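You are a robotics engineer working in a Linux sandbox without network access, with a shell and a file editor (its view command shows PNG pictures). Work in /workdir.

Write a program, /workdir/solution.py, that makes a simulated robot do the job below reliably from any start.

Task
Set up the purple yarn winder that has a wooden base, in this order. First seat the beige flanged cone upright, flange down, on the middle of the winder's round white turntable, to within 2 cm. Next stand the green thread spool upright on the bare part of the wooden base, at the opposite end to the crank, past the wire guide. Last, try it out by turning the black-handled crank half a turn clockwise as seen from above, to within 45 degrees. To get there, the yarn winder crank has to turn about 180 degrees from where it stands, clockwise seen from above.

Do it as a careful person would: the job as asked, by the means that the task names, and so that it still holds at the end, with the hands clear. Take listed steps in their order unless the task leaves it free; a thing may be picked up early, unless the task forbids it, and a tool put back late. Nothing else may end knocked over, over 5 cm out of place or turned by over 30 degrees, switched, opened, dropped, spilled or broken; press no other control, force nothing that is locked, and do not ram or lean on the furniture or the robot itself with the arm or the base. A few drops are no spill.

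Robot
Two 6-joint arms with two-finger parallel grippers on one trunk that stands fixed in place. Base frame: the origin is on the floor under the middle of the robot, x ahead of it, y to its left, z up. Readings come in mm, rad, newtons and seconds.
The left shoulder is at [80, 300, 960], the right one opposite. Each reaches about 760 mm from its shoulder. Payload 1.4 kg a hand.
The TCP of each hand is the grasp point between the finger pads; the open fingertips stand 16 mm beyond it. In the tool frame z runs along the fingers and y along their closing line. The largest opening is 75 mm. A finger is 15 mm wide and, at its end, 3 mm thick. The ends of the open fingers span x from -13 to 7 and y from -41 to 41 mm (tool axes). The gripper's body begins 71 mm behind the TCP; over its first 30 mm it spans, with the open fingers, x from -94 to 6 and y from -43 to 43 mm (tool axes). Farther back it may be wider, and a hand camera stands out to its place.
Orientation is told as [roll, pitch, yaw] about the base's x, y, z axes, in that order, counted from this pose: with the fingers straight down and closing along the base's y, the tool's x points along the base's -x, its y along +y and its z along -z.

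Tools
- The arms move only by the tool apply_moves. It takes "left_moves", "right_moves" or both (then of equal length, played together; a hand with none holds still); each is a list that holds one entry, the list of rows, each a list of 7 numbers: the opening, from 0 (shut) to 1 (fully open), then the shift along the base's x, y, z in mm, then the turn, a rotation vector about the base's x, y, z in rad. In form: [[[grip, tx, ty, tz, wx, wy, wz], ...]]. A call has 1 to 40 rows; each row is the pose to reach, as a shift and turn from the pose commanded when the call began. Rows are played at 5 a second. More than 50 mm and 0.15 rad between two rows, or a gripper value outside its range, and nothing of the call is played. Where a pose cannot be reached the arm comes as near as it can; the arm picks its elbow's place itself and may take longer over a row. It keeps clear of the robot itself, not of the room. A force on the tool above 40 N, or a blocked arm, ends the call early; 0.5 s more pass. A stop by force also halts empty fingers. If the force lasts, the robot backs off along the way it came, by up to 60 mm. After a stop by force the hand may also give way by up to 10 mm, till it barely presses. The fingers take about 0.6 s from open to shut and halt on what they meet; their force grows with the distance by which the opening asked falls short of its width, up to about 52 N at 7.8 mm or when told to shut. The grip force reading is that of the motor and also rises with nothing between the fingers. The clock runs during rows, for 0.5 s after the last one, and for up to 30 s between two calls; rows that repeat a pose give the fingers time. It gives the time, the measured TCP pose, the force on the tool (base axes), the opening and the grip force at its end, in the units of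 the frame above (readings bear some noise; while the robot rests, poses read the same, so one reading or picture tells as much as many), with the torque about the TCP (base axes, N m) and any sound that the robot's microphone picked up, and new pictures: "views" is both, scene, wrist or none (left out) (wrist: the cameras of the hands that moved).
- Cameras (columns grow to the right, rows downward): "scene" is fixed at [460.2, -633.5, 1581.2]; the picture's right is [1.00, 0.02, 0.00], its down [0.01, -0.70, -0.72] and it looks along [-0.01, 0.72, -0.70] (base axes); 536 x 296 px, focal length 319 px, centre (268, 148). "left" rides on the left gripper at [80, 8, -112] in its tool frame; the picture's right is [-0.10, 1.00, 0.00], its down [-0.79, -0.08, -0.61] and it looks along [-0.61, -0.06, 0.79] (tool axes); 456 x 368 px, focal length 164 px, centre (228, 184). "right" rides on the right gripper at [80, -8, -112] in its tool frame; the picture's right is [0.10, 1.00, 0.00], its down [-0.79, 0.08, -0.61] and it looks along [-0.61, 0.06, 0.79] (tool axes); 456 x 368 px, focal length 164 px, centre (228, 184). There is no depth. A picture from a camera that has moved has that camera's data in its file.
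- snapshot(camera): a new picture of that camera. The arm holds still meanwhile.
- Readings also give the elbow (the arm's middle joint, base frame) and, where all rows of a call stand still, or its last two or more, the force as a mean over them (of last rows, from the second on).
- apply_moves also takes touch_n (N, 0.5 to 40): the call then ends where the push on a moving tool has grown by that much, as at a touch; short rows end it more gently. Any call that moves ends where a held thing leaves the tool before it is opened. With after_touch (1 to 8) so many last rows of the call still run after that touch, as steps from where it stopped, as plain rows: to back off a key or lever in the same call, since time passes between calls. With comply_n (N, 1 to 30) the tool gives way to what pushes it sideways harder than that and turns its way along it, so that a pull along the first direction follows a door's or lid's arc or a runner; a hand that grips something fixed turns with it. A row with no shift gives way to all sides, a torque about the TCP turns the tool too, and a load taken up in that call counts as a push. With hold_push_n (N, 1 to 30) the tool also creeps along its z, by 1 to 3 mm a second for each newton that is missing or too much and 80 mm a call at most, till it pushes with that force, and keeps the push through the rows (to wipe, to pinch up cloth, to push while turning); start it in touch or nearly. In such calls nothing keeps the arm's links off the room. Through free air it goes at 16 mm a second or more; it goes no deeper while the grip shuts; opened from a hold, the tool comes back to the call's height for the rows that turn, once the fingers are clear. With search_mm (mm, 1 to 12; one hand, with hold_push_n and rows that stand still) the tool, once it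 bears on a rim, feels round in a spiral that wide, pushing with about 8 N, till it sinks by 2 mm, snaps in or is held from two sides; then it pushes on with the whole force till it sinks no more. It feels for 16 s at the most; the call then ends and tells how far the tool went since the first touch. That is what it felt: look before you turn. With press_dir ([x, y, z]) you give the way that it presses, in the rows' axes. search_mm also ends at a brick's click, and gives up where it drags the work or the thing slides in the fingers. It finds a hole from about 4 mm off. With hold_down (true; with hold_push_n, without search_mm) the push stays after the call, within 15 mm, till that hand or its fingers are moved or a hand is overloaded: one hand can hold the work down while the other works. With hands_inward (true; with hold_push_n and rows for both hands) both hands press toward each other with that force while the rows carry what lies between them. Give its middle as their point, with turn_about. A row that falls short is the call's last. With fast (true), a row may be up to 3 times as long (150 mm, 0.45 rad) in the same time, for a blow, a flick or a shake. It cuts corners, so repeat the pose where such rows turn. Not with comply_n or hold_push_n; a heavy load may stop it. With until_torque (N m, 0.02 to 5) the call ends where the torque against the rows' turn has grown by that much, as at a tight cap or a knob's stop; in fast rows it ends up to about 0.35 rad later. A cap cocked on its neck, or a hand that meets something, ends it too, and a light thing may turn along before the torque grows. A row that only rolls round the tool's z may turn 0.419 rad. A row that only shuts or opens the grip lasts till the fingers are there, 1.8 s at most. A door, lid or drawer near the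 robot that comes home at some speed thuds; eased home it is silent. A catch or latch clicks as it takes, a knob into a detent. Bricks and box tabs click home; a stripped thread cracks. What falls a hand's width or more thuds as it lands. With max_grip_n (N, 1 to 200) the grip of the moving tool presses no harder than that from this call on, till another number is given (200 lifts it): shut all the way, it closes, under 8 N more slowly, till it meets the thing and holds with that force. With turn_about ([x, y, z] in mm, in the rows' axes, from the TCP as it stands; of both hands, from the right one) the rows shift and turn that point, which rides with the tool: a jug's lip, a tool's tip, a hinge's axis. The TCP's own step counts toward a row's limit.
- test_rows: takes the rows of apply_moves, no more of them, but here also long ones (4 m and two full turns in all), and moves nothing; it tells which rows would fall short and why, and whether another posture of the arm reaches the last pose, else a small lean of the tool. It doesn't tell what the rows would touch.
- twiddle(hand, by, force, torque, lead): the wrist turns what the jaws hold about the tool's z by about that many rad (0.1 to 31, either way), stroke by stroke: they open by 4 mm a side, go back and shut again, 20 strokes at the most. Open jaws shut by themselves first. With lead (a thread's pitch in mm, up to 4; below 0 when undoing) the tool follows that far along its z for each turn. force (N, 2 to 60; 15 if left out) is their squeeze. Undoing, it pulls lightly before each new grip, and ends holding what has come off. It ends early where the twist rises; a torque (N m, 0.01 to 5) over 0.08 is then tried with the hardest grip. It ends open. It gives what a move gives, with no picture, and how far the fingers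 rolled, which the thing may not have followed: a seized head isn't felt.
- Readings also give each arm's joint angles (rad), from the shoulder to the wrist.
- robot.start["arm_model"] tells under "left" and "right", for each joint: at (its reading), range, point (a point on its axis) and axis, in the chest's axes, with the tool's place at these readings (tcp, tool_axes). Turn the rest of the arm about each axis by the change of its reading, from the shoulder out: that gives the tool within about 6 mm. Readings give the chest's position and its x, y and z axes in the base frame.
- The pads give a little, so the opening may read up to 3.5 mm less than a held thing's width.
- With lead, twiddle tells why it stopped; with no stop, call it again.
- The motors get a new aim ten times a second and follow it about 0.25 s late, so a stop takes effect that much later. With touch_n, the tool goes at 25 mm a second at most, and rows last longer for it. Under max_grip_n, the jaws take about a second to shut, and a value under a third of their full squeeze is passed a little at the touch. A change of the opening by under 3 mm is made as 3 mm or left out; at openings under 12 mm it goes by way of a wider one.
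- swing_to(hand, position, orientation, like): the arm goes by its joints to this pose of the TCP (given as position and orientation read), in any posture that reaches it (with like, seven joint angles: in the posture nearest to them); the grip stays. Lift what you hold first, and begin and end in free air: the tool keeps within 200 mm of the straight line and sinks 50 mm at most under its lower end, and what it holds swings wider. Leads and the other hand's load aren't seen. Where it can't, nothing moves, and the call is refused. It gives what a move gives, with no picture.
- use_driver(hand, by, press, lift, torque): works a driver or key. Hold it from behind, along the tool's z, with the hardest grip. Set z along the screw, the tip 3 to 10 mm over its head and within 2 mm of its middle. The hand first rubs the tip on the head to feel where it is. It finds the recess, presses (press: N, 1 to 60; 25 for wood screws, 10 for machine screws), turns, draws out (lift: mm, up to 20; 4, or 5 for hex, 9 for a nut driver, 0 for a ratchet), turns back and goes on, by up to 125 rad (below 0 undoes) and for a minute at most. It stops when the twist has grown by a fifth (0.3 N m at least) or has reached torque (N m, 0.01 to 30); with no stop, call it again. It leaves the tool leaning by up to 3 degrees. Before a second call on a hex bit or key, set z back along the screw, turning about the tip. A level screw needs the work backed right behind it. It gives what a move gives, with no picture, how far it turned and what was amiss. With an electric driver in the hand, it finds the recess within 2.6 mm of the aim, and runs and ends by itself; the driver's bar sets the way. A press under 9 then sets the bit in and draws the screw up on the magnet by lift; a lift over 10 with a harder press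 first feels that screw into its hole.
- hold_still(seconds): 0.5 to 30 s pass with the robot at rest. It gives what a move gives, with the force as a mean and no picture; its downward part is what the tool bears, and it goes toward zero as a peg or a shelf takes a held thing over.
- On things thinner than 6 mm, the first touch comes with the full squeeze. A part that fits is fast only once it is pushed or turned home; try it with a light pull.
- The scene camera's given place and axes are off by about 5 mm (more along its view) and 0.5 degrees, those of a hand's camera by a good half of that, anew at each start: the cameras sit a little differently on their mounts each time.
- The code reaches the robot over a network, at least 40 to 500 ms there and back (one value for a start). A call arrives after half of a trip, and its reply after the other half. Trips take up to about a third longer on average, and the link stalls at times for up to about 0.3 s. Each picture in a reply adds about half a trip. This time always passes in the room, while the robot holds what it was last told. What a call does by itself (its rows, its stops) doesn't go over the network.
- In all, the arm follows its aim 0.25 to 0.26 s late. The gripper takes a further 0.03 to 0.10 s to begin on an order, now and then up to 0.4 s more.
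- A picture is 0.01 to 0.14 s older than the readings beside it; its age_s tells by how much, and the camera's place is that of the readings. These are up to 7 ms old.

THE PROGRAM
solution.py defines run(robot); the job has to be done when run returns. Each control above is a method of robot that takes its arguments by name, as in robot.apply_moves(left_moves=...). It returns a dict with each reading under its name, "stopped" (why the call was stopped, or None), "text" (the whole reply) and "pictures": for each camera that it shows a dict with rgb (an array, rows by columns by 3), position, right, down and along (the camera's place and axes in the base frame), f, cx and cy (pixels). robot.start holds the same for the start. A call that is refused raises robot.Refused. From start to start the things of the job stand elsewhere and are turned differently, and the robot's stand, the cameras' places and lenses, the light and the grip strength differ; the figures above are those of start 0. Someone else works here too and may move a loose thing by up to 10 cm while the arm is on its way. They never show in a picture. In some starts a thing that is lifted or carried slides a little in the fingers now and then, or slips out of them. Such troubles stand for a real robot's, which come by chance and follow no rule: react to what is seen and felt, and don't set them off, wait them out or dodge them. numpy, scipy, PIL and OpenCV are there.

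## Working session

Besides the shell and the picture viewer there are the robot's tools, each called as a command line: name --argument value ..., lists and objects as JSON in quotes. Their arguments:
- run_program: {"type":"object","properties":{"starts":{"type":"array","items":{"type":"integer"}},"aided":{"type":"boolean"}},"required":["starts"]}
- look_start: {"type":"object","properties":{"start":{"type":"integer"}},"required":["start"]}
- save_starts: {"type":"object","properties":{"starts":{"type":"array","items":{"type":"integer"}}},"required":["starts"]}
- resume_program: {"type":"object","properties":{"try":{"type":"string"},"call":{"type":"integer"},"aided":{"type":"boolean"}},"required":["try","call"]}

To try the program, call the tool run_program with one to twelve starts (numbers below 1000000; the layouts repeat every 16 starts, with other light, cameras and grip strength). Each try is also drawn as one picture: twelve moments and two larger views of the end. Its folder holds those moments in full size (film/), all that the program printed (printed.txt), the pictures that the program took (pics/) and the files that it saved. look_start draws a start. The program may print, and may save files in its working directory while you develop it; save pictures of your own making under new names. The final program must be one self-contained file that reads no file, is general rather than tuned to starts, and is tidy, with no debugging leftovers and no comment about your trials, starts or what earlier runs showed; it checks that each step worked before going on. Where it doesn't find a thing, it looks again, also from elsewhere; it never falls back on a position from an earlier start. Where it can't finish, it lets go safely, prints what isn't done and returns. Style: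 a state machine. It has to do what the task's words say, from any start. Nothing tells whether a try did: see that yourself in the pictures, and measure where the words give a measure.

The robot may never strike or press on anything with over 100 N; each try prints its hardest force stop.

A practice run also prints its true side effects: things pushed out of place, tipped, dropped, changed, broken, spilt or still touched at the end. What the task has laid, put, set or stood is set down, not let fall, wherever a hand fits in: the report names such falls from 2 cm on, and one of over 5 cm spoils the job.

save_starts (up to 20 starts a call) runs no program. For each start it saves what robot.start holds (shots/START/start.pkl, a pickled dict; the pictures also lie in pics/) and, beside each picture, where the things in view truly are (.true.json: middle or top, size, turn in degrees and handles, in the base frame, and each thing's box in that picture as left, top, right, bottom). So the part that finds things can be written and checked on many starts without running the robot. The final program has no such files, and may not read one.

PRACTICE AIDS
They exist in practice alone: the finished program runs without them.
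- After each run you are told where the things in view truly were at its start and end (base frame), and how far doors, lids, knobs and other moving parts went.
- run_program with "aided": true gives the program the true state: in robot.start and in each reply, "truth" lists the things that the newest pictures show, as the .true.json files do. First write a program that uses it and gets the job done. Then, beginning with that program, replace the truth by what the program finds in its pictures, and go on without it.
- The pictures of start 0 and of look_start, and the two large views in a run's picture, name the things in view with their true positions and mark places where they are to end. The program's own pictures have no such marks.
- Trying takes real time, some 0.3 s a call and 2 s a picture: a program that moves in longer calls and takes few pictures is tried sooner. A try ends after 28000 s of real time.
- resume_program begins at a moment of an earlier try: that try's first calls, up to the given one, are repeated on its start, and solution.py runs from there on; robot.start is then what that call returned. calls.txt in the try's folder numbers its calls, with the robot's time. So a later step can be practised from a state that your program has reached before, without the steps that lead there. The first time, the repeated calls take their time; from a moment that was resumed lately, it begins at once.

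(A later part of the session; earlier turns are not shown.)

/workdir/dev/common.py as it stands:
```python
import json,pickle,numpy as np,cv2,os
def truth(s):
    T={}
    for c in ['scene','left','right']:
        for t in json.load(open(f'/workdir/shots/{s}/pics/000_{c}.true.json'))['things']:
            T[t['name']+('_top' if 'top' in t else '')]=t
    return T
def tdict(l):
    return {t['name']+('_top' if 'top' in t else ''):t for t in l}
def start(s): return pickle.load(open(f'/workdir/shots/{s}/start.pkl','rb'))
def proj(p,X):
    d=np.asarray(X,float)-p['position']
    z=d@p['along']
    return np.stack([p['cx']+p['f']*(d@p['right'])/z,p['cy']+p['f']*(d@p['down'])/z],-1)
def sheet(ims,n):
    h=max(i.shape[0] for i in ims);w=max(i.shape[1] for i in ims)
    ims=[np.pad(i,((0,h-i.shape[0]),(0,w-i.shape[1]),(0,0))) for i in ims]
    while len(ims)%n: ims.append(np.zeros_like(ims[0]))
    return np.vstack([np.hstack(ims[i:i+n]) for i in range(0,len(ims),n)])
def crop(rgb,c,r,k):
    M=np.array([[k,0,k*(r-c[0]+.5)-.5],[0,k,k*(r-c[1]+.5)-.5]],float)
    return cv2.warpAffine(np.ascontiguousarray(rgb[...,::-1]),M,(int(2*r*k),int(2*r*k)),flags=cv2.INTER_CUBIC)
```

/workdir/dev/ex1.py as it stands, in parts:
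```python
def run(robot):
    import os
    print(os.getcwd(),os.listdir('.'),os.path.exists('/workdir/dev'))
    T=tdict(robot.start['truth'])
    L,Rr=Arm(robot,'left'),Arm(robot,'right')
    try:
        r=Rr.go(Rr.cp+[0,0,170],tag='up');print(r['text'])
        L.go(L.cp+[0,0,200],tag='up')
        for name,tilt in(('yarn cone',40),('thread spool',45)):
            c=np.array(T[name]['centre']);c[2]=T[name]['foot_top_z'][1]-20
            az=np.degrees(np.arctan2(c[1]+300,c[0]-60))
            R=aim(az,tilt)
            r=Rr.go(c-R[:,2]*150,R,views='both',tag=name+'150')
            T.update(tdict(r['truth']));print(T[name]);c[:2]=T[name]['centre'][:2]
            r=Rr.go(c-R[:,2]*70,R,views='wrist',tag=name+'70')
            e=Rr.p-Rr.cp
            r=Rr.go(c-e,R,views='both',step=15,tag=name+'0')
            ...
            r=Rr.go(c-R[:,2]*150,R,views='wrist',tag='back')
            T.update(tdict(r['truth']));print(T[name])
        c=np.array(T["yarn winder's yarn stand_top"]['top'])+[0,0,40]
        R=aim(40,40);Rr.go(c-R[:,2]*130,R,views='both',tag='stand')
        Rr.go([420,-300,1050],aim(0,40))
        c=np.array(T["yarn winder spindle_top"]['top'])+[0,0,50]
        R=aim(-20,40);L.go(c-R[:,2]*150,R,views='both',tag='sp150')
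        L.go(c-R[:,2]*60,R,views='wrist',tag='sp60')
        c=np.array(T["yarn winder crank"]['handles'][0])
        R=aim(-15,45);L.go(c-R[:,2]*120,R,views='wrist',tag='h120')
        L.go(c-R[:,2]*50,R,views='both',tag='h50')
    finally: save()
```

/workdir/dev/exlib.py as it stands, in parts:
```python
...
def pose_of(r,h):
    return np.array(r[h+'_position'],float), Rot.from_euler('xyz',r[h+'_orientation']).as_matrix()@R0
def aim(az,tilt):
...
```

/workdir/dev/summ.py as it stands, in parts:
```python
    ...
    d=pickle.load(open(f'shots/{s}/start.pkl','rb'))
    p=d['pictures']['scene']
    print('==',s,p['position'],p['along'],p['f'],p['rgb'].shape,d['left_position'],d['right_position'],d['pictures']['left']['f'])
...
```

View /workdir/runs/002_start0/film.png

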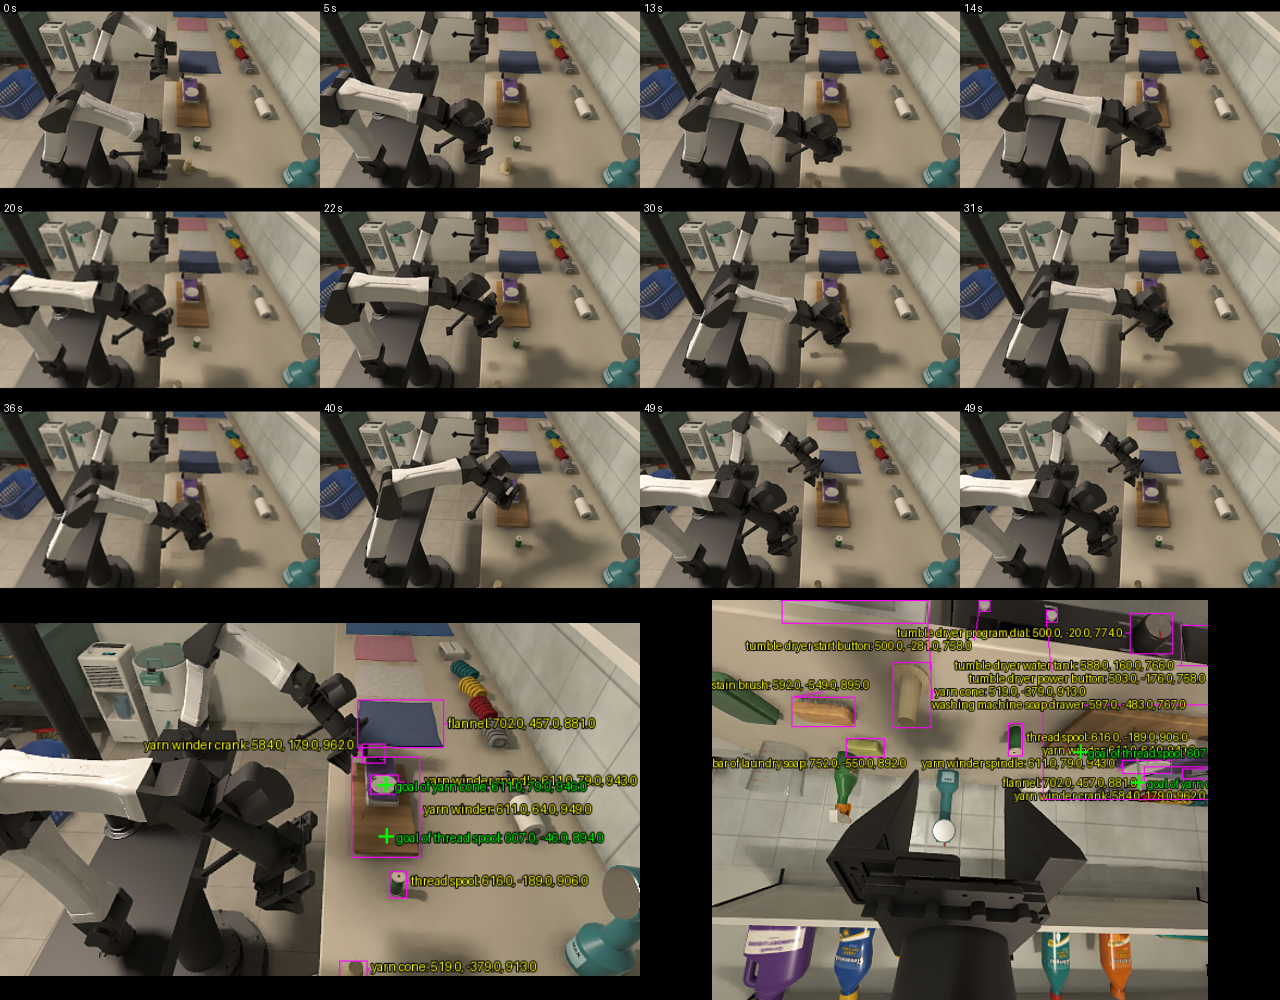

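```bash
cd /workdir/dev && cat > z.py <<'E'
from common import *
L=pickle.load(open('../runs/002_start0/log.pkl','rb'))
ims=[]
for r in L:
    T=tdict(r.get('truth',[]))
    print(r['tag'],r['time_s'],T.get('yarn cone',{}).get('centre'),T.get('thread spool',{}).get('centre'),T.get('yarn winder crank',{}).get('now'),r[r['hand']+'_position'])
    if r['hand'] in r['pictures'] and r['tag'] in('yarn cone150','yarn cone70','yarn cone0','thread spool150','thread spool70','thread spool0','thread spoollift','stand','sp150','sp60','h120','h50'):
        im=np.ascontiguousarray(r['pictures'][r['hand']]['rgb'][::-1,::-1,::-1])
        cv2.putText(im,r['tag'],(5,15),0,.5,(0,255,255));ims.append(im)
print(L[-1].keys())
cv2.imwrite('v.png',sheet(ims,4))
E
python3 z.py; grep -n 'out of reach' -A3 ../runs/002_start0/printed.txt | cut -c1-400
```

```text
up 1.4 [562.0, -293.0, 913.0] [607.0, -194.0, 906.0] -0.0 [394.1, -301.7, 1003.6]
up 2.7 [562.0, -293.0, 913.0] [607.0, -194.0, 906.0] -0.0 [398.8, 297.1, 1008.7]
yarn cone150 4.7 [562.0, -293.0, 913.0] [607.0, -194.0, 906.0] -0.0 [466.1, -294.7, 991.1]
yarn cone70 6.2 [520.0, -375.0, 913.0] [607.0, -194.0, 906.0] -0.0 [511.8, -295.7, 929.7]
yarn cone0 7.8 [519.0, -379.0, 913.0] [607.0, -194.0, 906.0] -0.0 [565.1, -291.6, 932.4]
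yarn coneshut 12.2 [519.0, -379.0, 913.0] [607.0, -194.0, 906.0] -0.0 [565.4, -291.9, 931.0]
yarn coneshut 13.2 [519.0, -379.0, 913.0] [607.0, -194.0, 906.0] -0.0 [565.4, -291.9, 931.0]
yarn conelift 14.4 [519.0, -379.0, 913.0] [607.0, -194.0, 906.0] -0.0 [567.1, -290.7, 978.1]
low 15.7 [519.0, -379.0, 913.0] [607.0, -194.0, 906.0] -0.0 [567.7, -290.1, 945.1]
touch 17.1 [519.0, -379.0, 913.0] [607.0, -194.0, 906.0] -0.0 [567.0, -290.6, 937.8]
open 18.5 [519.0, -379.0, 913.0] [607.0, -194.0, 906.0] -0.0 [566.9, -290.7, 937.6]
back 20.3 [519.0, -379.0, 913.0] [607.0, -194.0, 906.0] -0.0 [466.0, -292.5, 1036.7]
thread spool150 21.8 [519.0, -379.0, 913.0] [607.0, -194.0, 906.0] -0.0 [500.3, -215.2, 1027.0]
thread spool70 23.2 [519.0, -379.0, 913.0] [607.0, -194.0, 906.0] -0.0 [552.8, -204.3, 965.2]
thread spool0 25.2 [519.0, -379.0, 913.0] [607.0, -194.0, 906.0] -0.0 [607.0, -195.5, 914.2]
thread spoolshut 28.7 [519.0, -379.0, 913.0] [606.0, -191.0, 906.0] -0.0 [608.8, -195.2, 915.6]
thread spoolshut 29.7 [519.0, -379.0, 913.0] [606.0, -191.0, 906.0] -0.0 [608.8, -195.2, 915.6]
thread spoollift 30.9 [519.0, -379.0, 913.0] [608.0, -191.0, 950.0] -0.0 [610.5, -194.7, 960.7]
low 32.2 [519.0, -379.0, 913.0] [612.0, -190.0, 926.0] -0.0 [613.9, -194.0, 936.1]
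touch 34.4 [519.0, -379.0, 913.0] [616.0, -189.0, 906.0] -0.0 [618.0, -192.1, 915.0]
open 36.0 [519.0, -379.0, 913.0] [616.0, -189.0, 906.0] -0.0 [617.1, -192.4, 914.1]
back 37.8 [519.0, -379.0, 913.0] [616.0, -189.0, 906.0] -0.0 [505.3, -213.3, 1021.0]
stand 39.5 [519.0, -379.0, 913.0] [616.0, -189.0, 906.0] -0.0 [540.1, -101.5, 1036.8]
 41.8 [519.0, -379.0, 913.0] [616.0, -189.0, 906.0] -0.0 [423.2, -299.5, 1051.3]
sp150 44.0 [519.0, -379.0, 913.0] [616.0, -189.0, 906.0] -0.0 [520.3, 112.4, 1041.9]
sp60 45.5 [519.0, -379.0, 913.0] [616.0, -189.0, 906.0] -0.0 [572.7, 92.8, 969.2]
h120 47.1 [519.0, -379.0, 913.0] [616.0, -189.0, 906.0] 6.7 [487.7, 197.5, 980.1]
h50 48.5 [519.0, -379.0, 913.0] [616.0, -189.0, 906.0] 6.7 [530.7, 186.6, 932.9]
dict_keys(['stopped', 'text', 'time_s', 'left_position', 'left_orientation', 'left_contact_force', 'left_torque', 'left_grip_width', 'left_gripper_force', 'left_joint angles', 'left_elbow', 'right_position', 'right_orientation', 'right_contact_force', 'right_torque', 'right_grip_width', 'right_gripper_force', 'right_joint angles', 'right_elbow', "left joints allow a turn about the tool's z of", 'chest position', 'chest axes', 'truth', 'pictures', 'tag', 'hand', 'cmd'])
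20:right hand out of reach, approached as far as the arm can: row 4 (row 4: joint 4 at its end (1 is at the shoulder); short by 17.0 mm and 0.0 rad)
21-right joints allow a turn about the tool's z of: [2.094, -2.094]
22-chest position: [-0.1, 0.2, 960.1]
23-chest axes: [[1.0, 0.0, 0.0], [0.0, 1.0, 0.0], [0.0, 0.0, 1.0]]
```

View /workdir/dev/v.png

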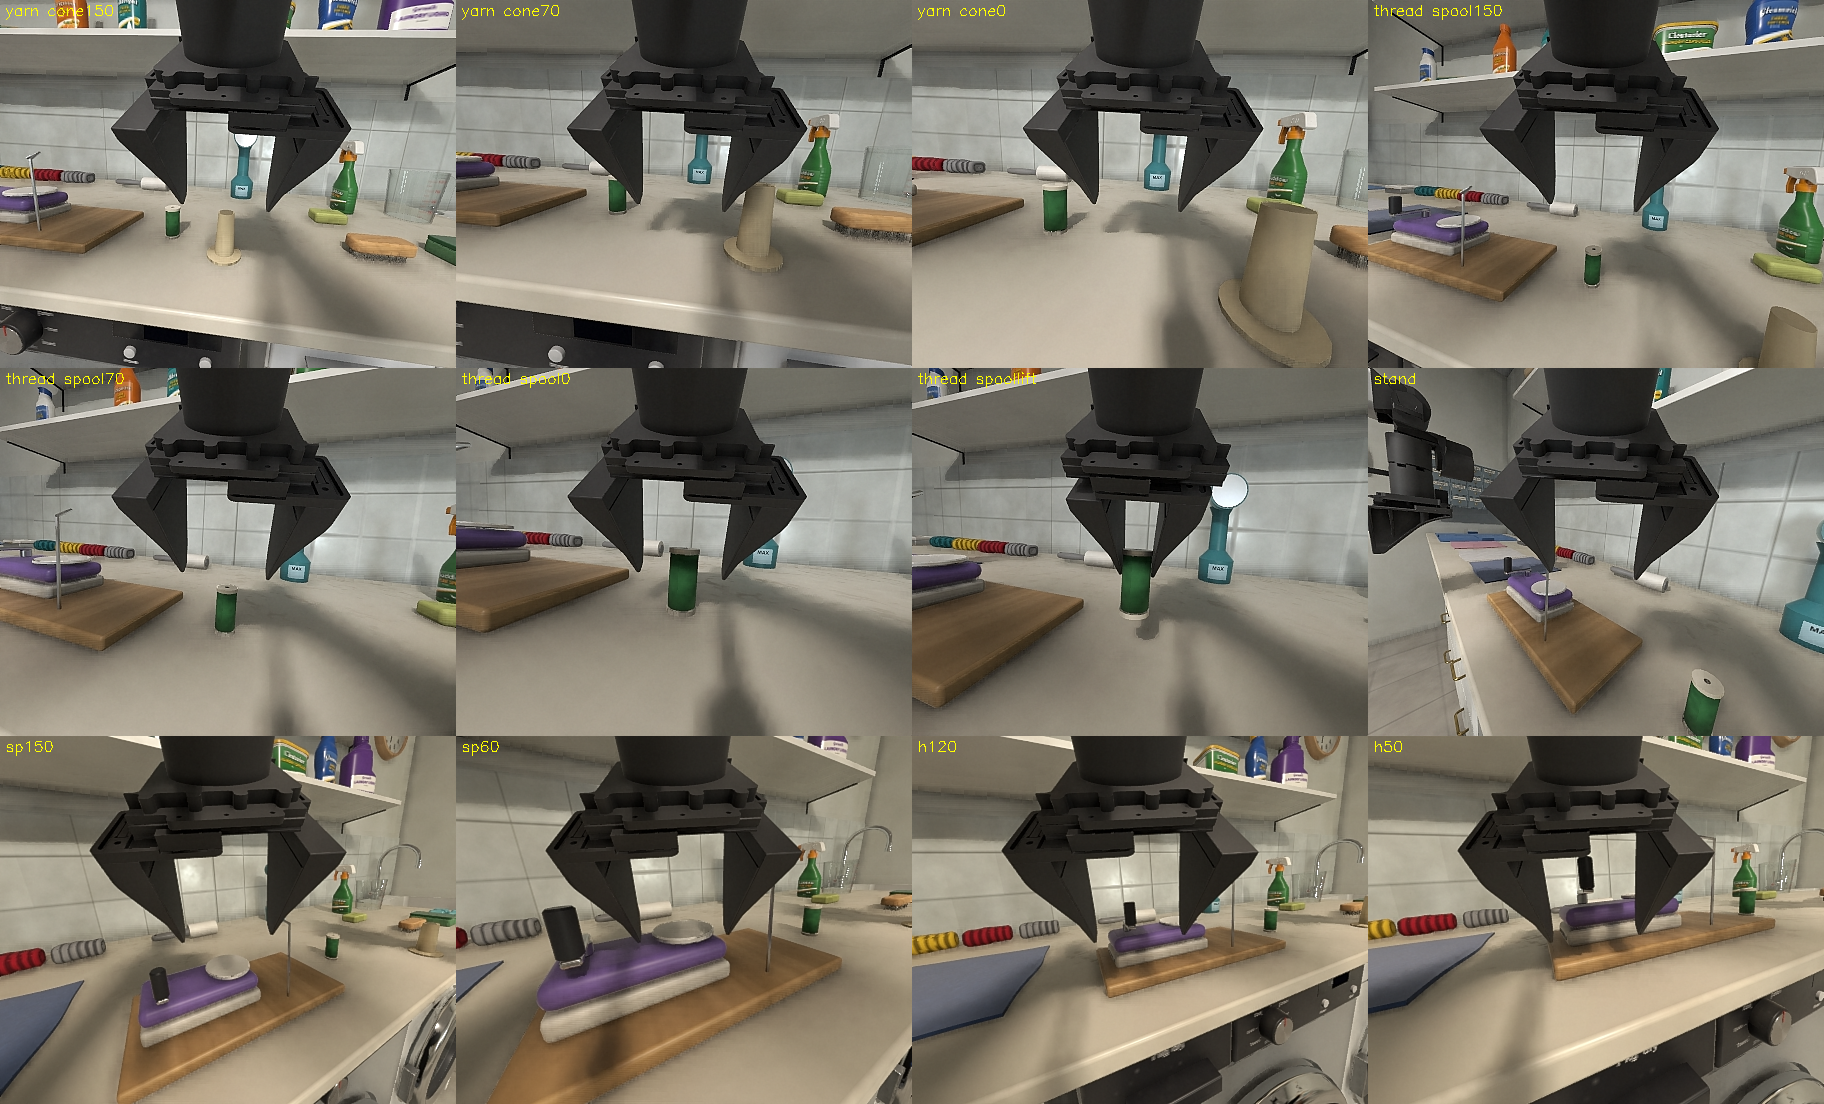

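```bash
cd /workdir/dev && cat > z.py <<'E'
from common import *
L={r['tag']:r for r in pickle.load(open('../runs/002_start0/log.pkl','rb'))}
def g(t): r=L[t];return r['pictures'][r['hand']]['rgb'][::-1,::-1]
a=crop(g('yarn cone0'),(365,282),88,3);b=crop(g('thread spoollift'),(225,200),66,4);c=crop(g('h50'),(222,160),53,5)
d=cv2.resize(np.ascontiguousarray(g('sp60')[140:340,20:410,::-1]),None,fx=4,fy=4,interpolation=cv2.INTER_CUBIC)
cv2.imwrite('v.png',sheet([sheet([a,b,c],3)[:,:1560],d],1)[np.r_[0:530,800:1600]])
E
python3 z.py
```

```text
(no output)
```

View /workdir/dev/v.png

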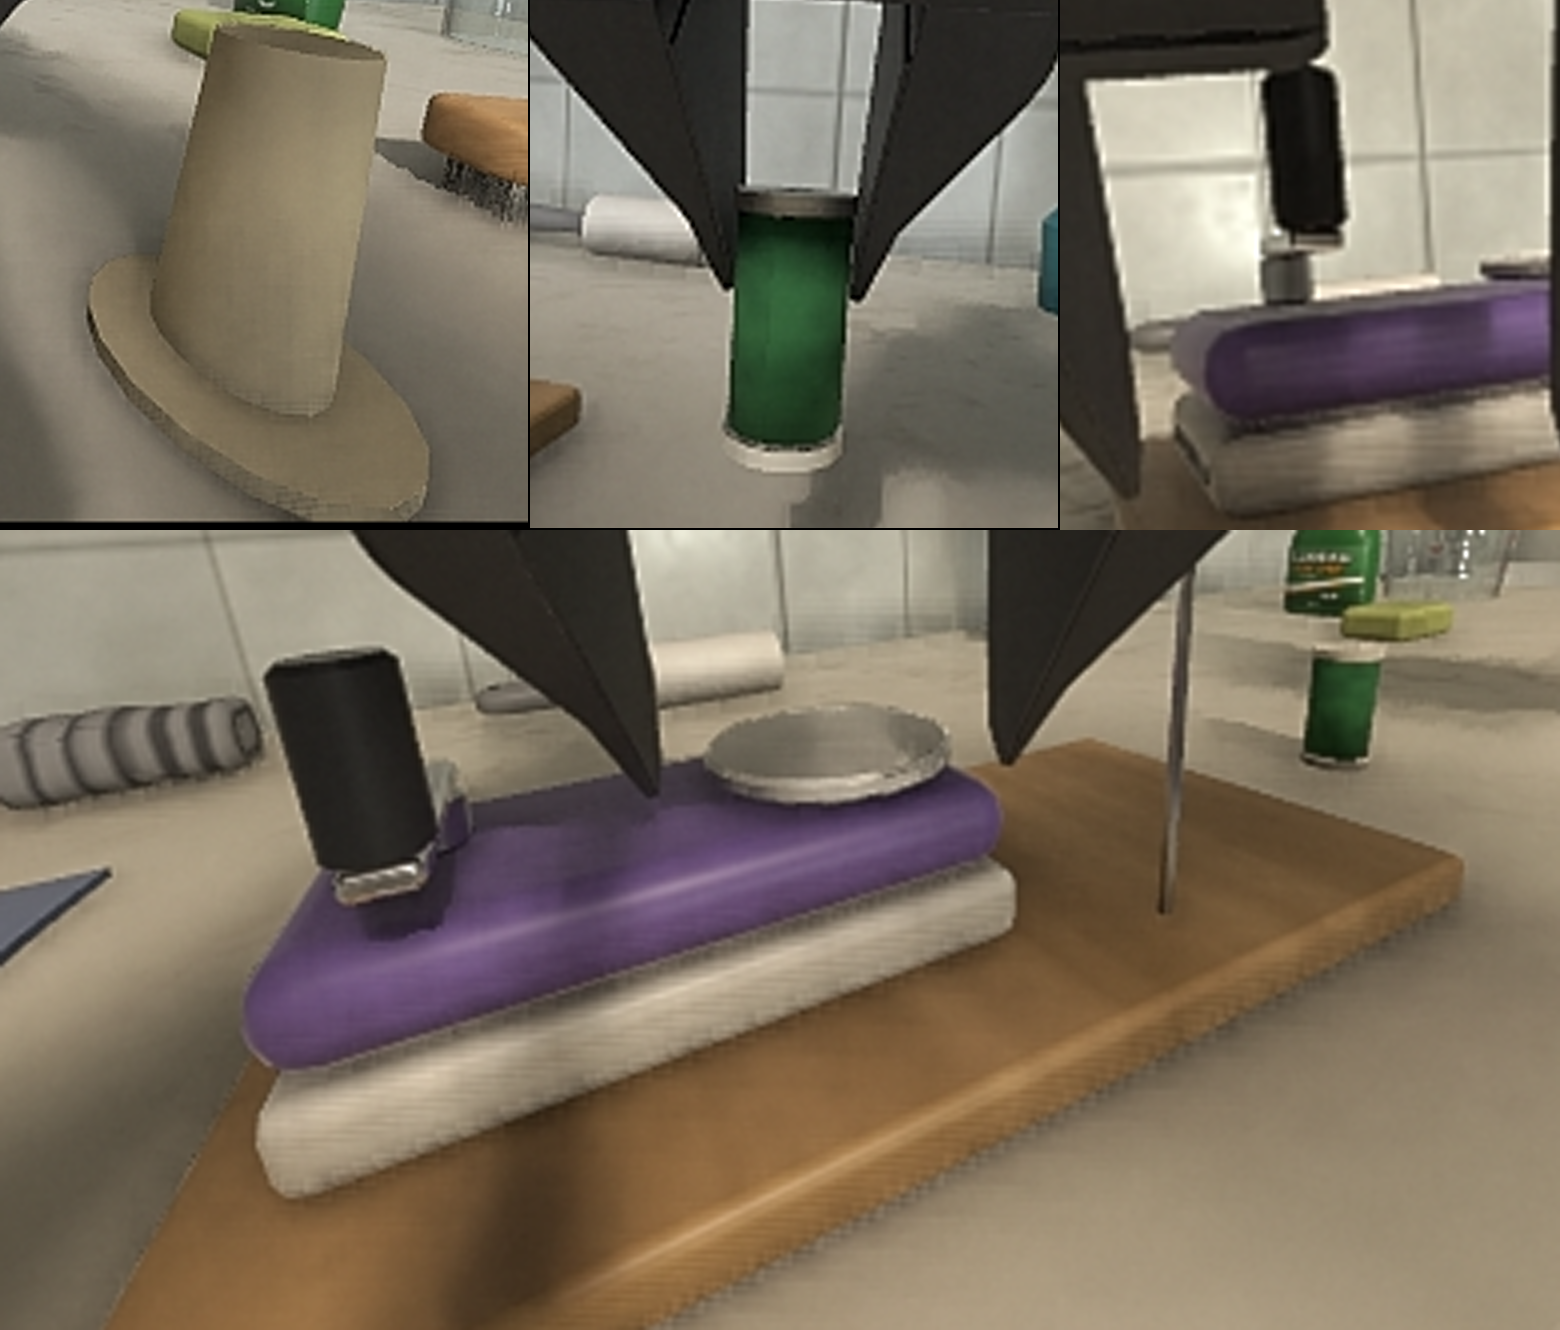

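```bash
cd /workdir/dev && cat > z.py <<'E'
from common import *
L={r['tag']:r for r in pickle.load(open('../runs/002_start0/log.pkl','rb'))}
def g(t): r=L[t];return r['pictures'][r['hand']]['rgb'][::-1,::-1]
ims=[]
for im in [g('yarn cone70')[72:],g('sp150')[72:]]+[start(s)['pictures']['scene']['rgb'][:,40:496] for s in (7,11,15)]:
    l=np.log(cv2.GaussianBlur(im.astype(np.float32),(0,0),.7)+10)
    y=l[...,1]-l[...,2];r=l[...,0]-l[...,1]
    print(np.median(y),np.median(r))
    f=lambda a,k:cv2.applyColorMap(np.clip(128+k*(a-np.median(a)),0,255).astype(np.uint8),cv2.COLORMAP_TURBO)
    ims+=[im[...,::-1],f(y,350),f(r,350)]
cv2.imwrite('v.png',sheet(ims,3))
E
python3 z.py
```

```text
0.08596349 0.03583622
0.14193678 0.07276106
0.122330904 0.06730878
0.1472218 0.0790143
0.12070012 0.04925728
```

View /workdir/dev/v.png

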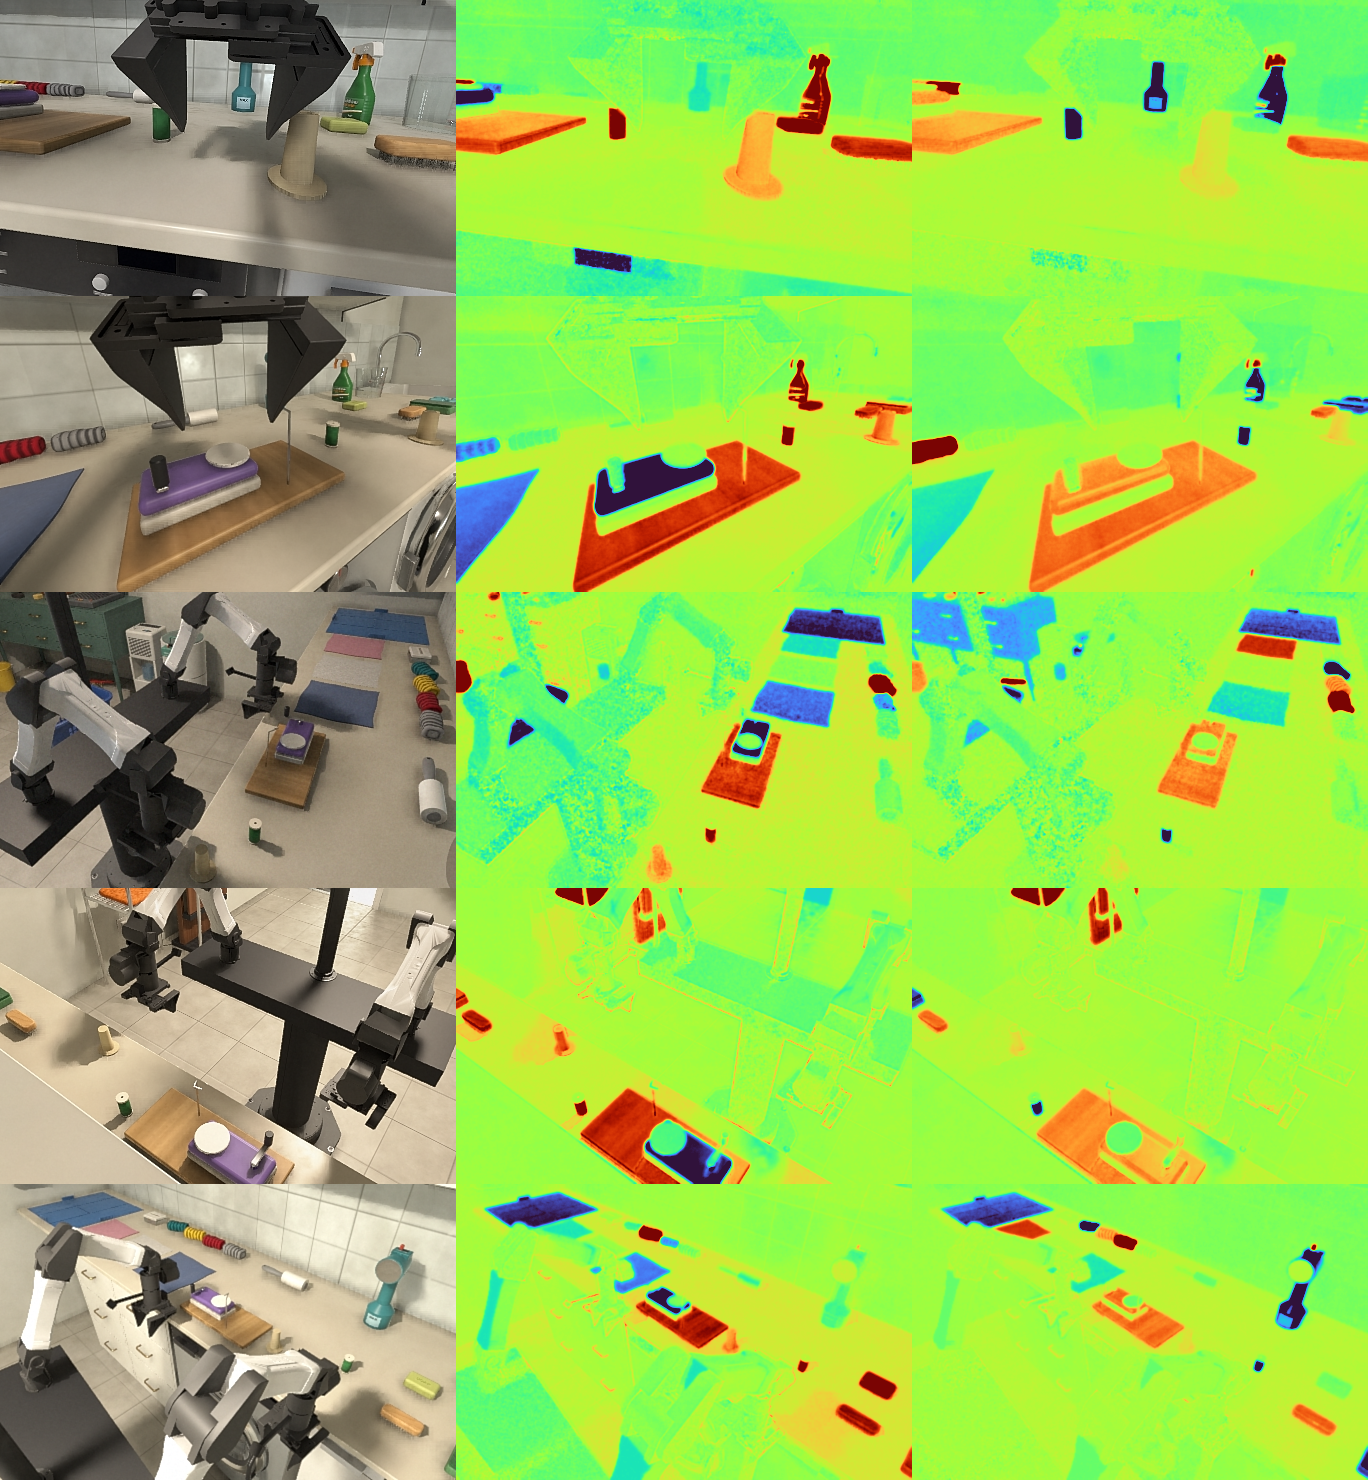

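```bash
cd /workdir/dev && cat > z.py <<'E'
from common import *
def chroma(im,K):
    v=cv2.GaussianBlur(im.astype(np.float32),(0,0),.7)+10
    l=np.log(v)-K*np.log(1-(v/272)**4)
    return np.stack([l[...,1]-l[...,2],l[...,0]-l[...,1]],-1)
np.set_printoptions(precision=2,suppress=True,linewidth=200)
for K in (0,.15,.3):
  A=[]
  for s in range(16):
    T=truth(s);p=start(s)['pictures']['scene'];C=chroma(p['rgb'],K)
    m=p['rgb'][...,1]>70
    ref=np.median(C[m],0)
    def best(X,fn,r=5,n=12):
        u,v=proj(p,X).round().astype(int);c=C[max(v-r,0):v+r+1,u-r:u+r+1].reshape(-1,2);g=p['rgb'][max(v-r,0):v+r+1,u-r:u+r+1,1].ravel()
        i=np.argsort(-fn(c))[:n];return np.r_[np.median(c[i],0)-ref,np.median(g[i])]
    sp=np.array(T['yarn winder spindle_top']['top']);pv=np.array(T['yarn winder crank']['pivot'])
    a=np.r_[ref,best(T['yarn cone']['centre'],lambda c:c[:,0],8,120),best(T['yarn cone']['centre'],lambda c:-abs(c[:,0]-ref[0]-.05),22,1000),best(T['thread spool']['centre'],lambda c:-c[:,1],8,50),best(T["yarn winder's yarn stand_top"]['top'],lambda c:c[:,0],5,121),best(sp*.4+pv*.6,lambda c:-c[:,0],6,80)]
    A.append(a)
    if K==.15:print(s,a)
  A=np.array(A);print(K,'mean',A.mean(0));print('   std',A.std(0))
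E
python3 z.py
```

```text
0 mean [  0.12   0.07   0.21   0.07 107.59   0.04   0.02 151.53   0.39  -0.48  66.53   0.3    0.19  98.81  -0.51   0.19  86.62]
   std [ 0.03  0.02  0.02  0.01 21.54  0.01  0.01 29.76  0.05  0.09 21.68  0.02  0.01 21.92  0.04  0.02 20.18]
0 [  0.16   0.1    0.21   0.07  88.     0.05   0.02 150.     0.39  -0.5   54.     0.29   0.18  77.    -0.53   0.18  72.  ]
1 [  0.14   0.11   0.21   0.08 105.5    0.04   0.03 152.5    0.39  -0.49  74.     0.31   0.21  91.    -0.54   0.19  79.  ]
2 [  0.12   0.08   0.22   0.06  87.5    0.03   0.01 148.     0.32  -0.27  41.5    0.28   0.17  73.    -0.54   0.18  72.  ]
3 [  0.1    0.07   0.2    0.08 121.     0.04   0.04 164.     0.33  -0.52  71.     0.28   0.2  109.    -0.53   0.18  76.  ]
4 [  0.12   0.12   0.17   0.06 141.     0.05   0.06 207.     0.35  -0.43  72.     0.27   0.18  95.    -0.57   0.18 102.  ]
5 [  0.14   0.09   0.21   0.06 119.5    0.05   0.04 205.     0.4   -0.52  69.     0.29   0.18  87.    -0.56   0.17  98.  ]
6 [  0.17   0.1    0.19   0.08 124.     0.04   0.03 186.     0.38  -0.54  97.     0.31   0.2  122.    -0.56   0.18  96.  ]
7 [  0.14   0.08   0.17   0.04  88.5    0.03   0.01 102.     0.4   -0.58  55.     0.26   0.18  81.    -0.53   0.16  55.  ]
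8 [  0.1    0.08   0.24   0.08 103.     0.04   0.02 173.     0.43  -0.58  61.     0.31   0.21 105.    -0.54   0.18  79.  ]
9 [  0.1    0.04   0.2    0.07  89.     0.05   0.02 120.     0.28  -0.31  45.     0.29   0.19 118.    -0.55   0.19  85.  ]
10 [  0.1    0.04   0.2    0.08  95.5    0.05   0.02 132.     0.37  -0.51  83.5    0.29   0.2   89.    -0.57   0.2  103.  ]
11 [  0.17   0.1    0.22   0.06 131.     0.05   0.02 120.     0.43  -0.52  65.     0.29   0.19 144.    -0.42   0.11 135.  ]
12 [  0.18   0.09   0.19   0.08 102.     0.05   0.02 145.     0.36  -0.47  48.     0.31   0.21  89.    -0.52   0.18  58.  ]
13 [ 0.14  0.08  0.21  0.06 94.    0.05  0.   97.    0.44 -0.58 55.    0.29  0.18 91.   -0.51  0.16 89.  ]
14 [  0.09   0.05   0.23   0.08  86.     0.03   0.02 155.     0.44  -0.57  45.     0.29   0.19  69.    -0.54   0.2   73.  ]
15 [  0.16   0.06   0.16   0.09 177.     0.05   0.07 204.     0.37  -0.51 129.     0.31   0.22 141.    -0.55   0.21 115.  ]
0.15 mean [  0.13   0.08   0.2    0.07 109.53   0.04   0.03 153.78   0.38  -0.49  66.56   0.29   0.19  98.81  -0.54   0.18  86.69]
   std [ 0.03  0.02  0.02  0.01 24.19  0.01  0.02 33.8   0.04  0.09 21.77  0.01  0.01 21.92  0.03  0.02 20.21]
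0.3 mean [  0.15   0.09   0.2    0.07 114.47   0.04   0.02 149.81   0.37  -0.5   66.62   0.28   0.19  98.81  -0.56   0.17  86.78]
   std [ 0.03  0.03  0.02  0.02 30.19  0.01  0.02 28.58  0.04  0.09 21.82  0.02  0.02 21.92  0.04  0.02 20.24]
```

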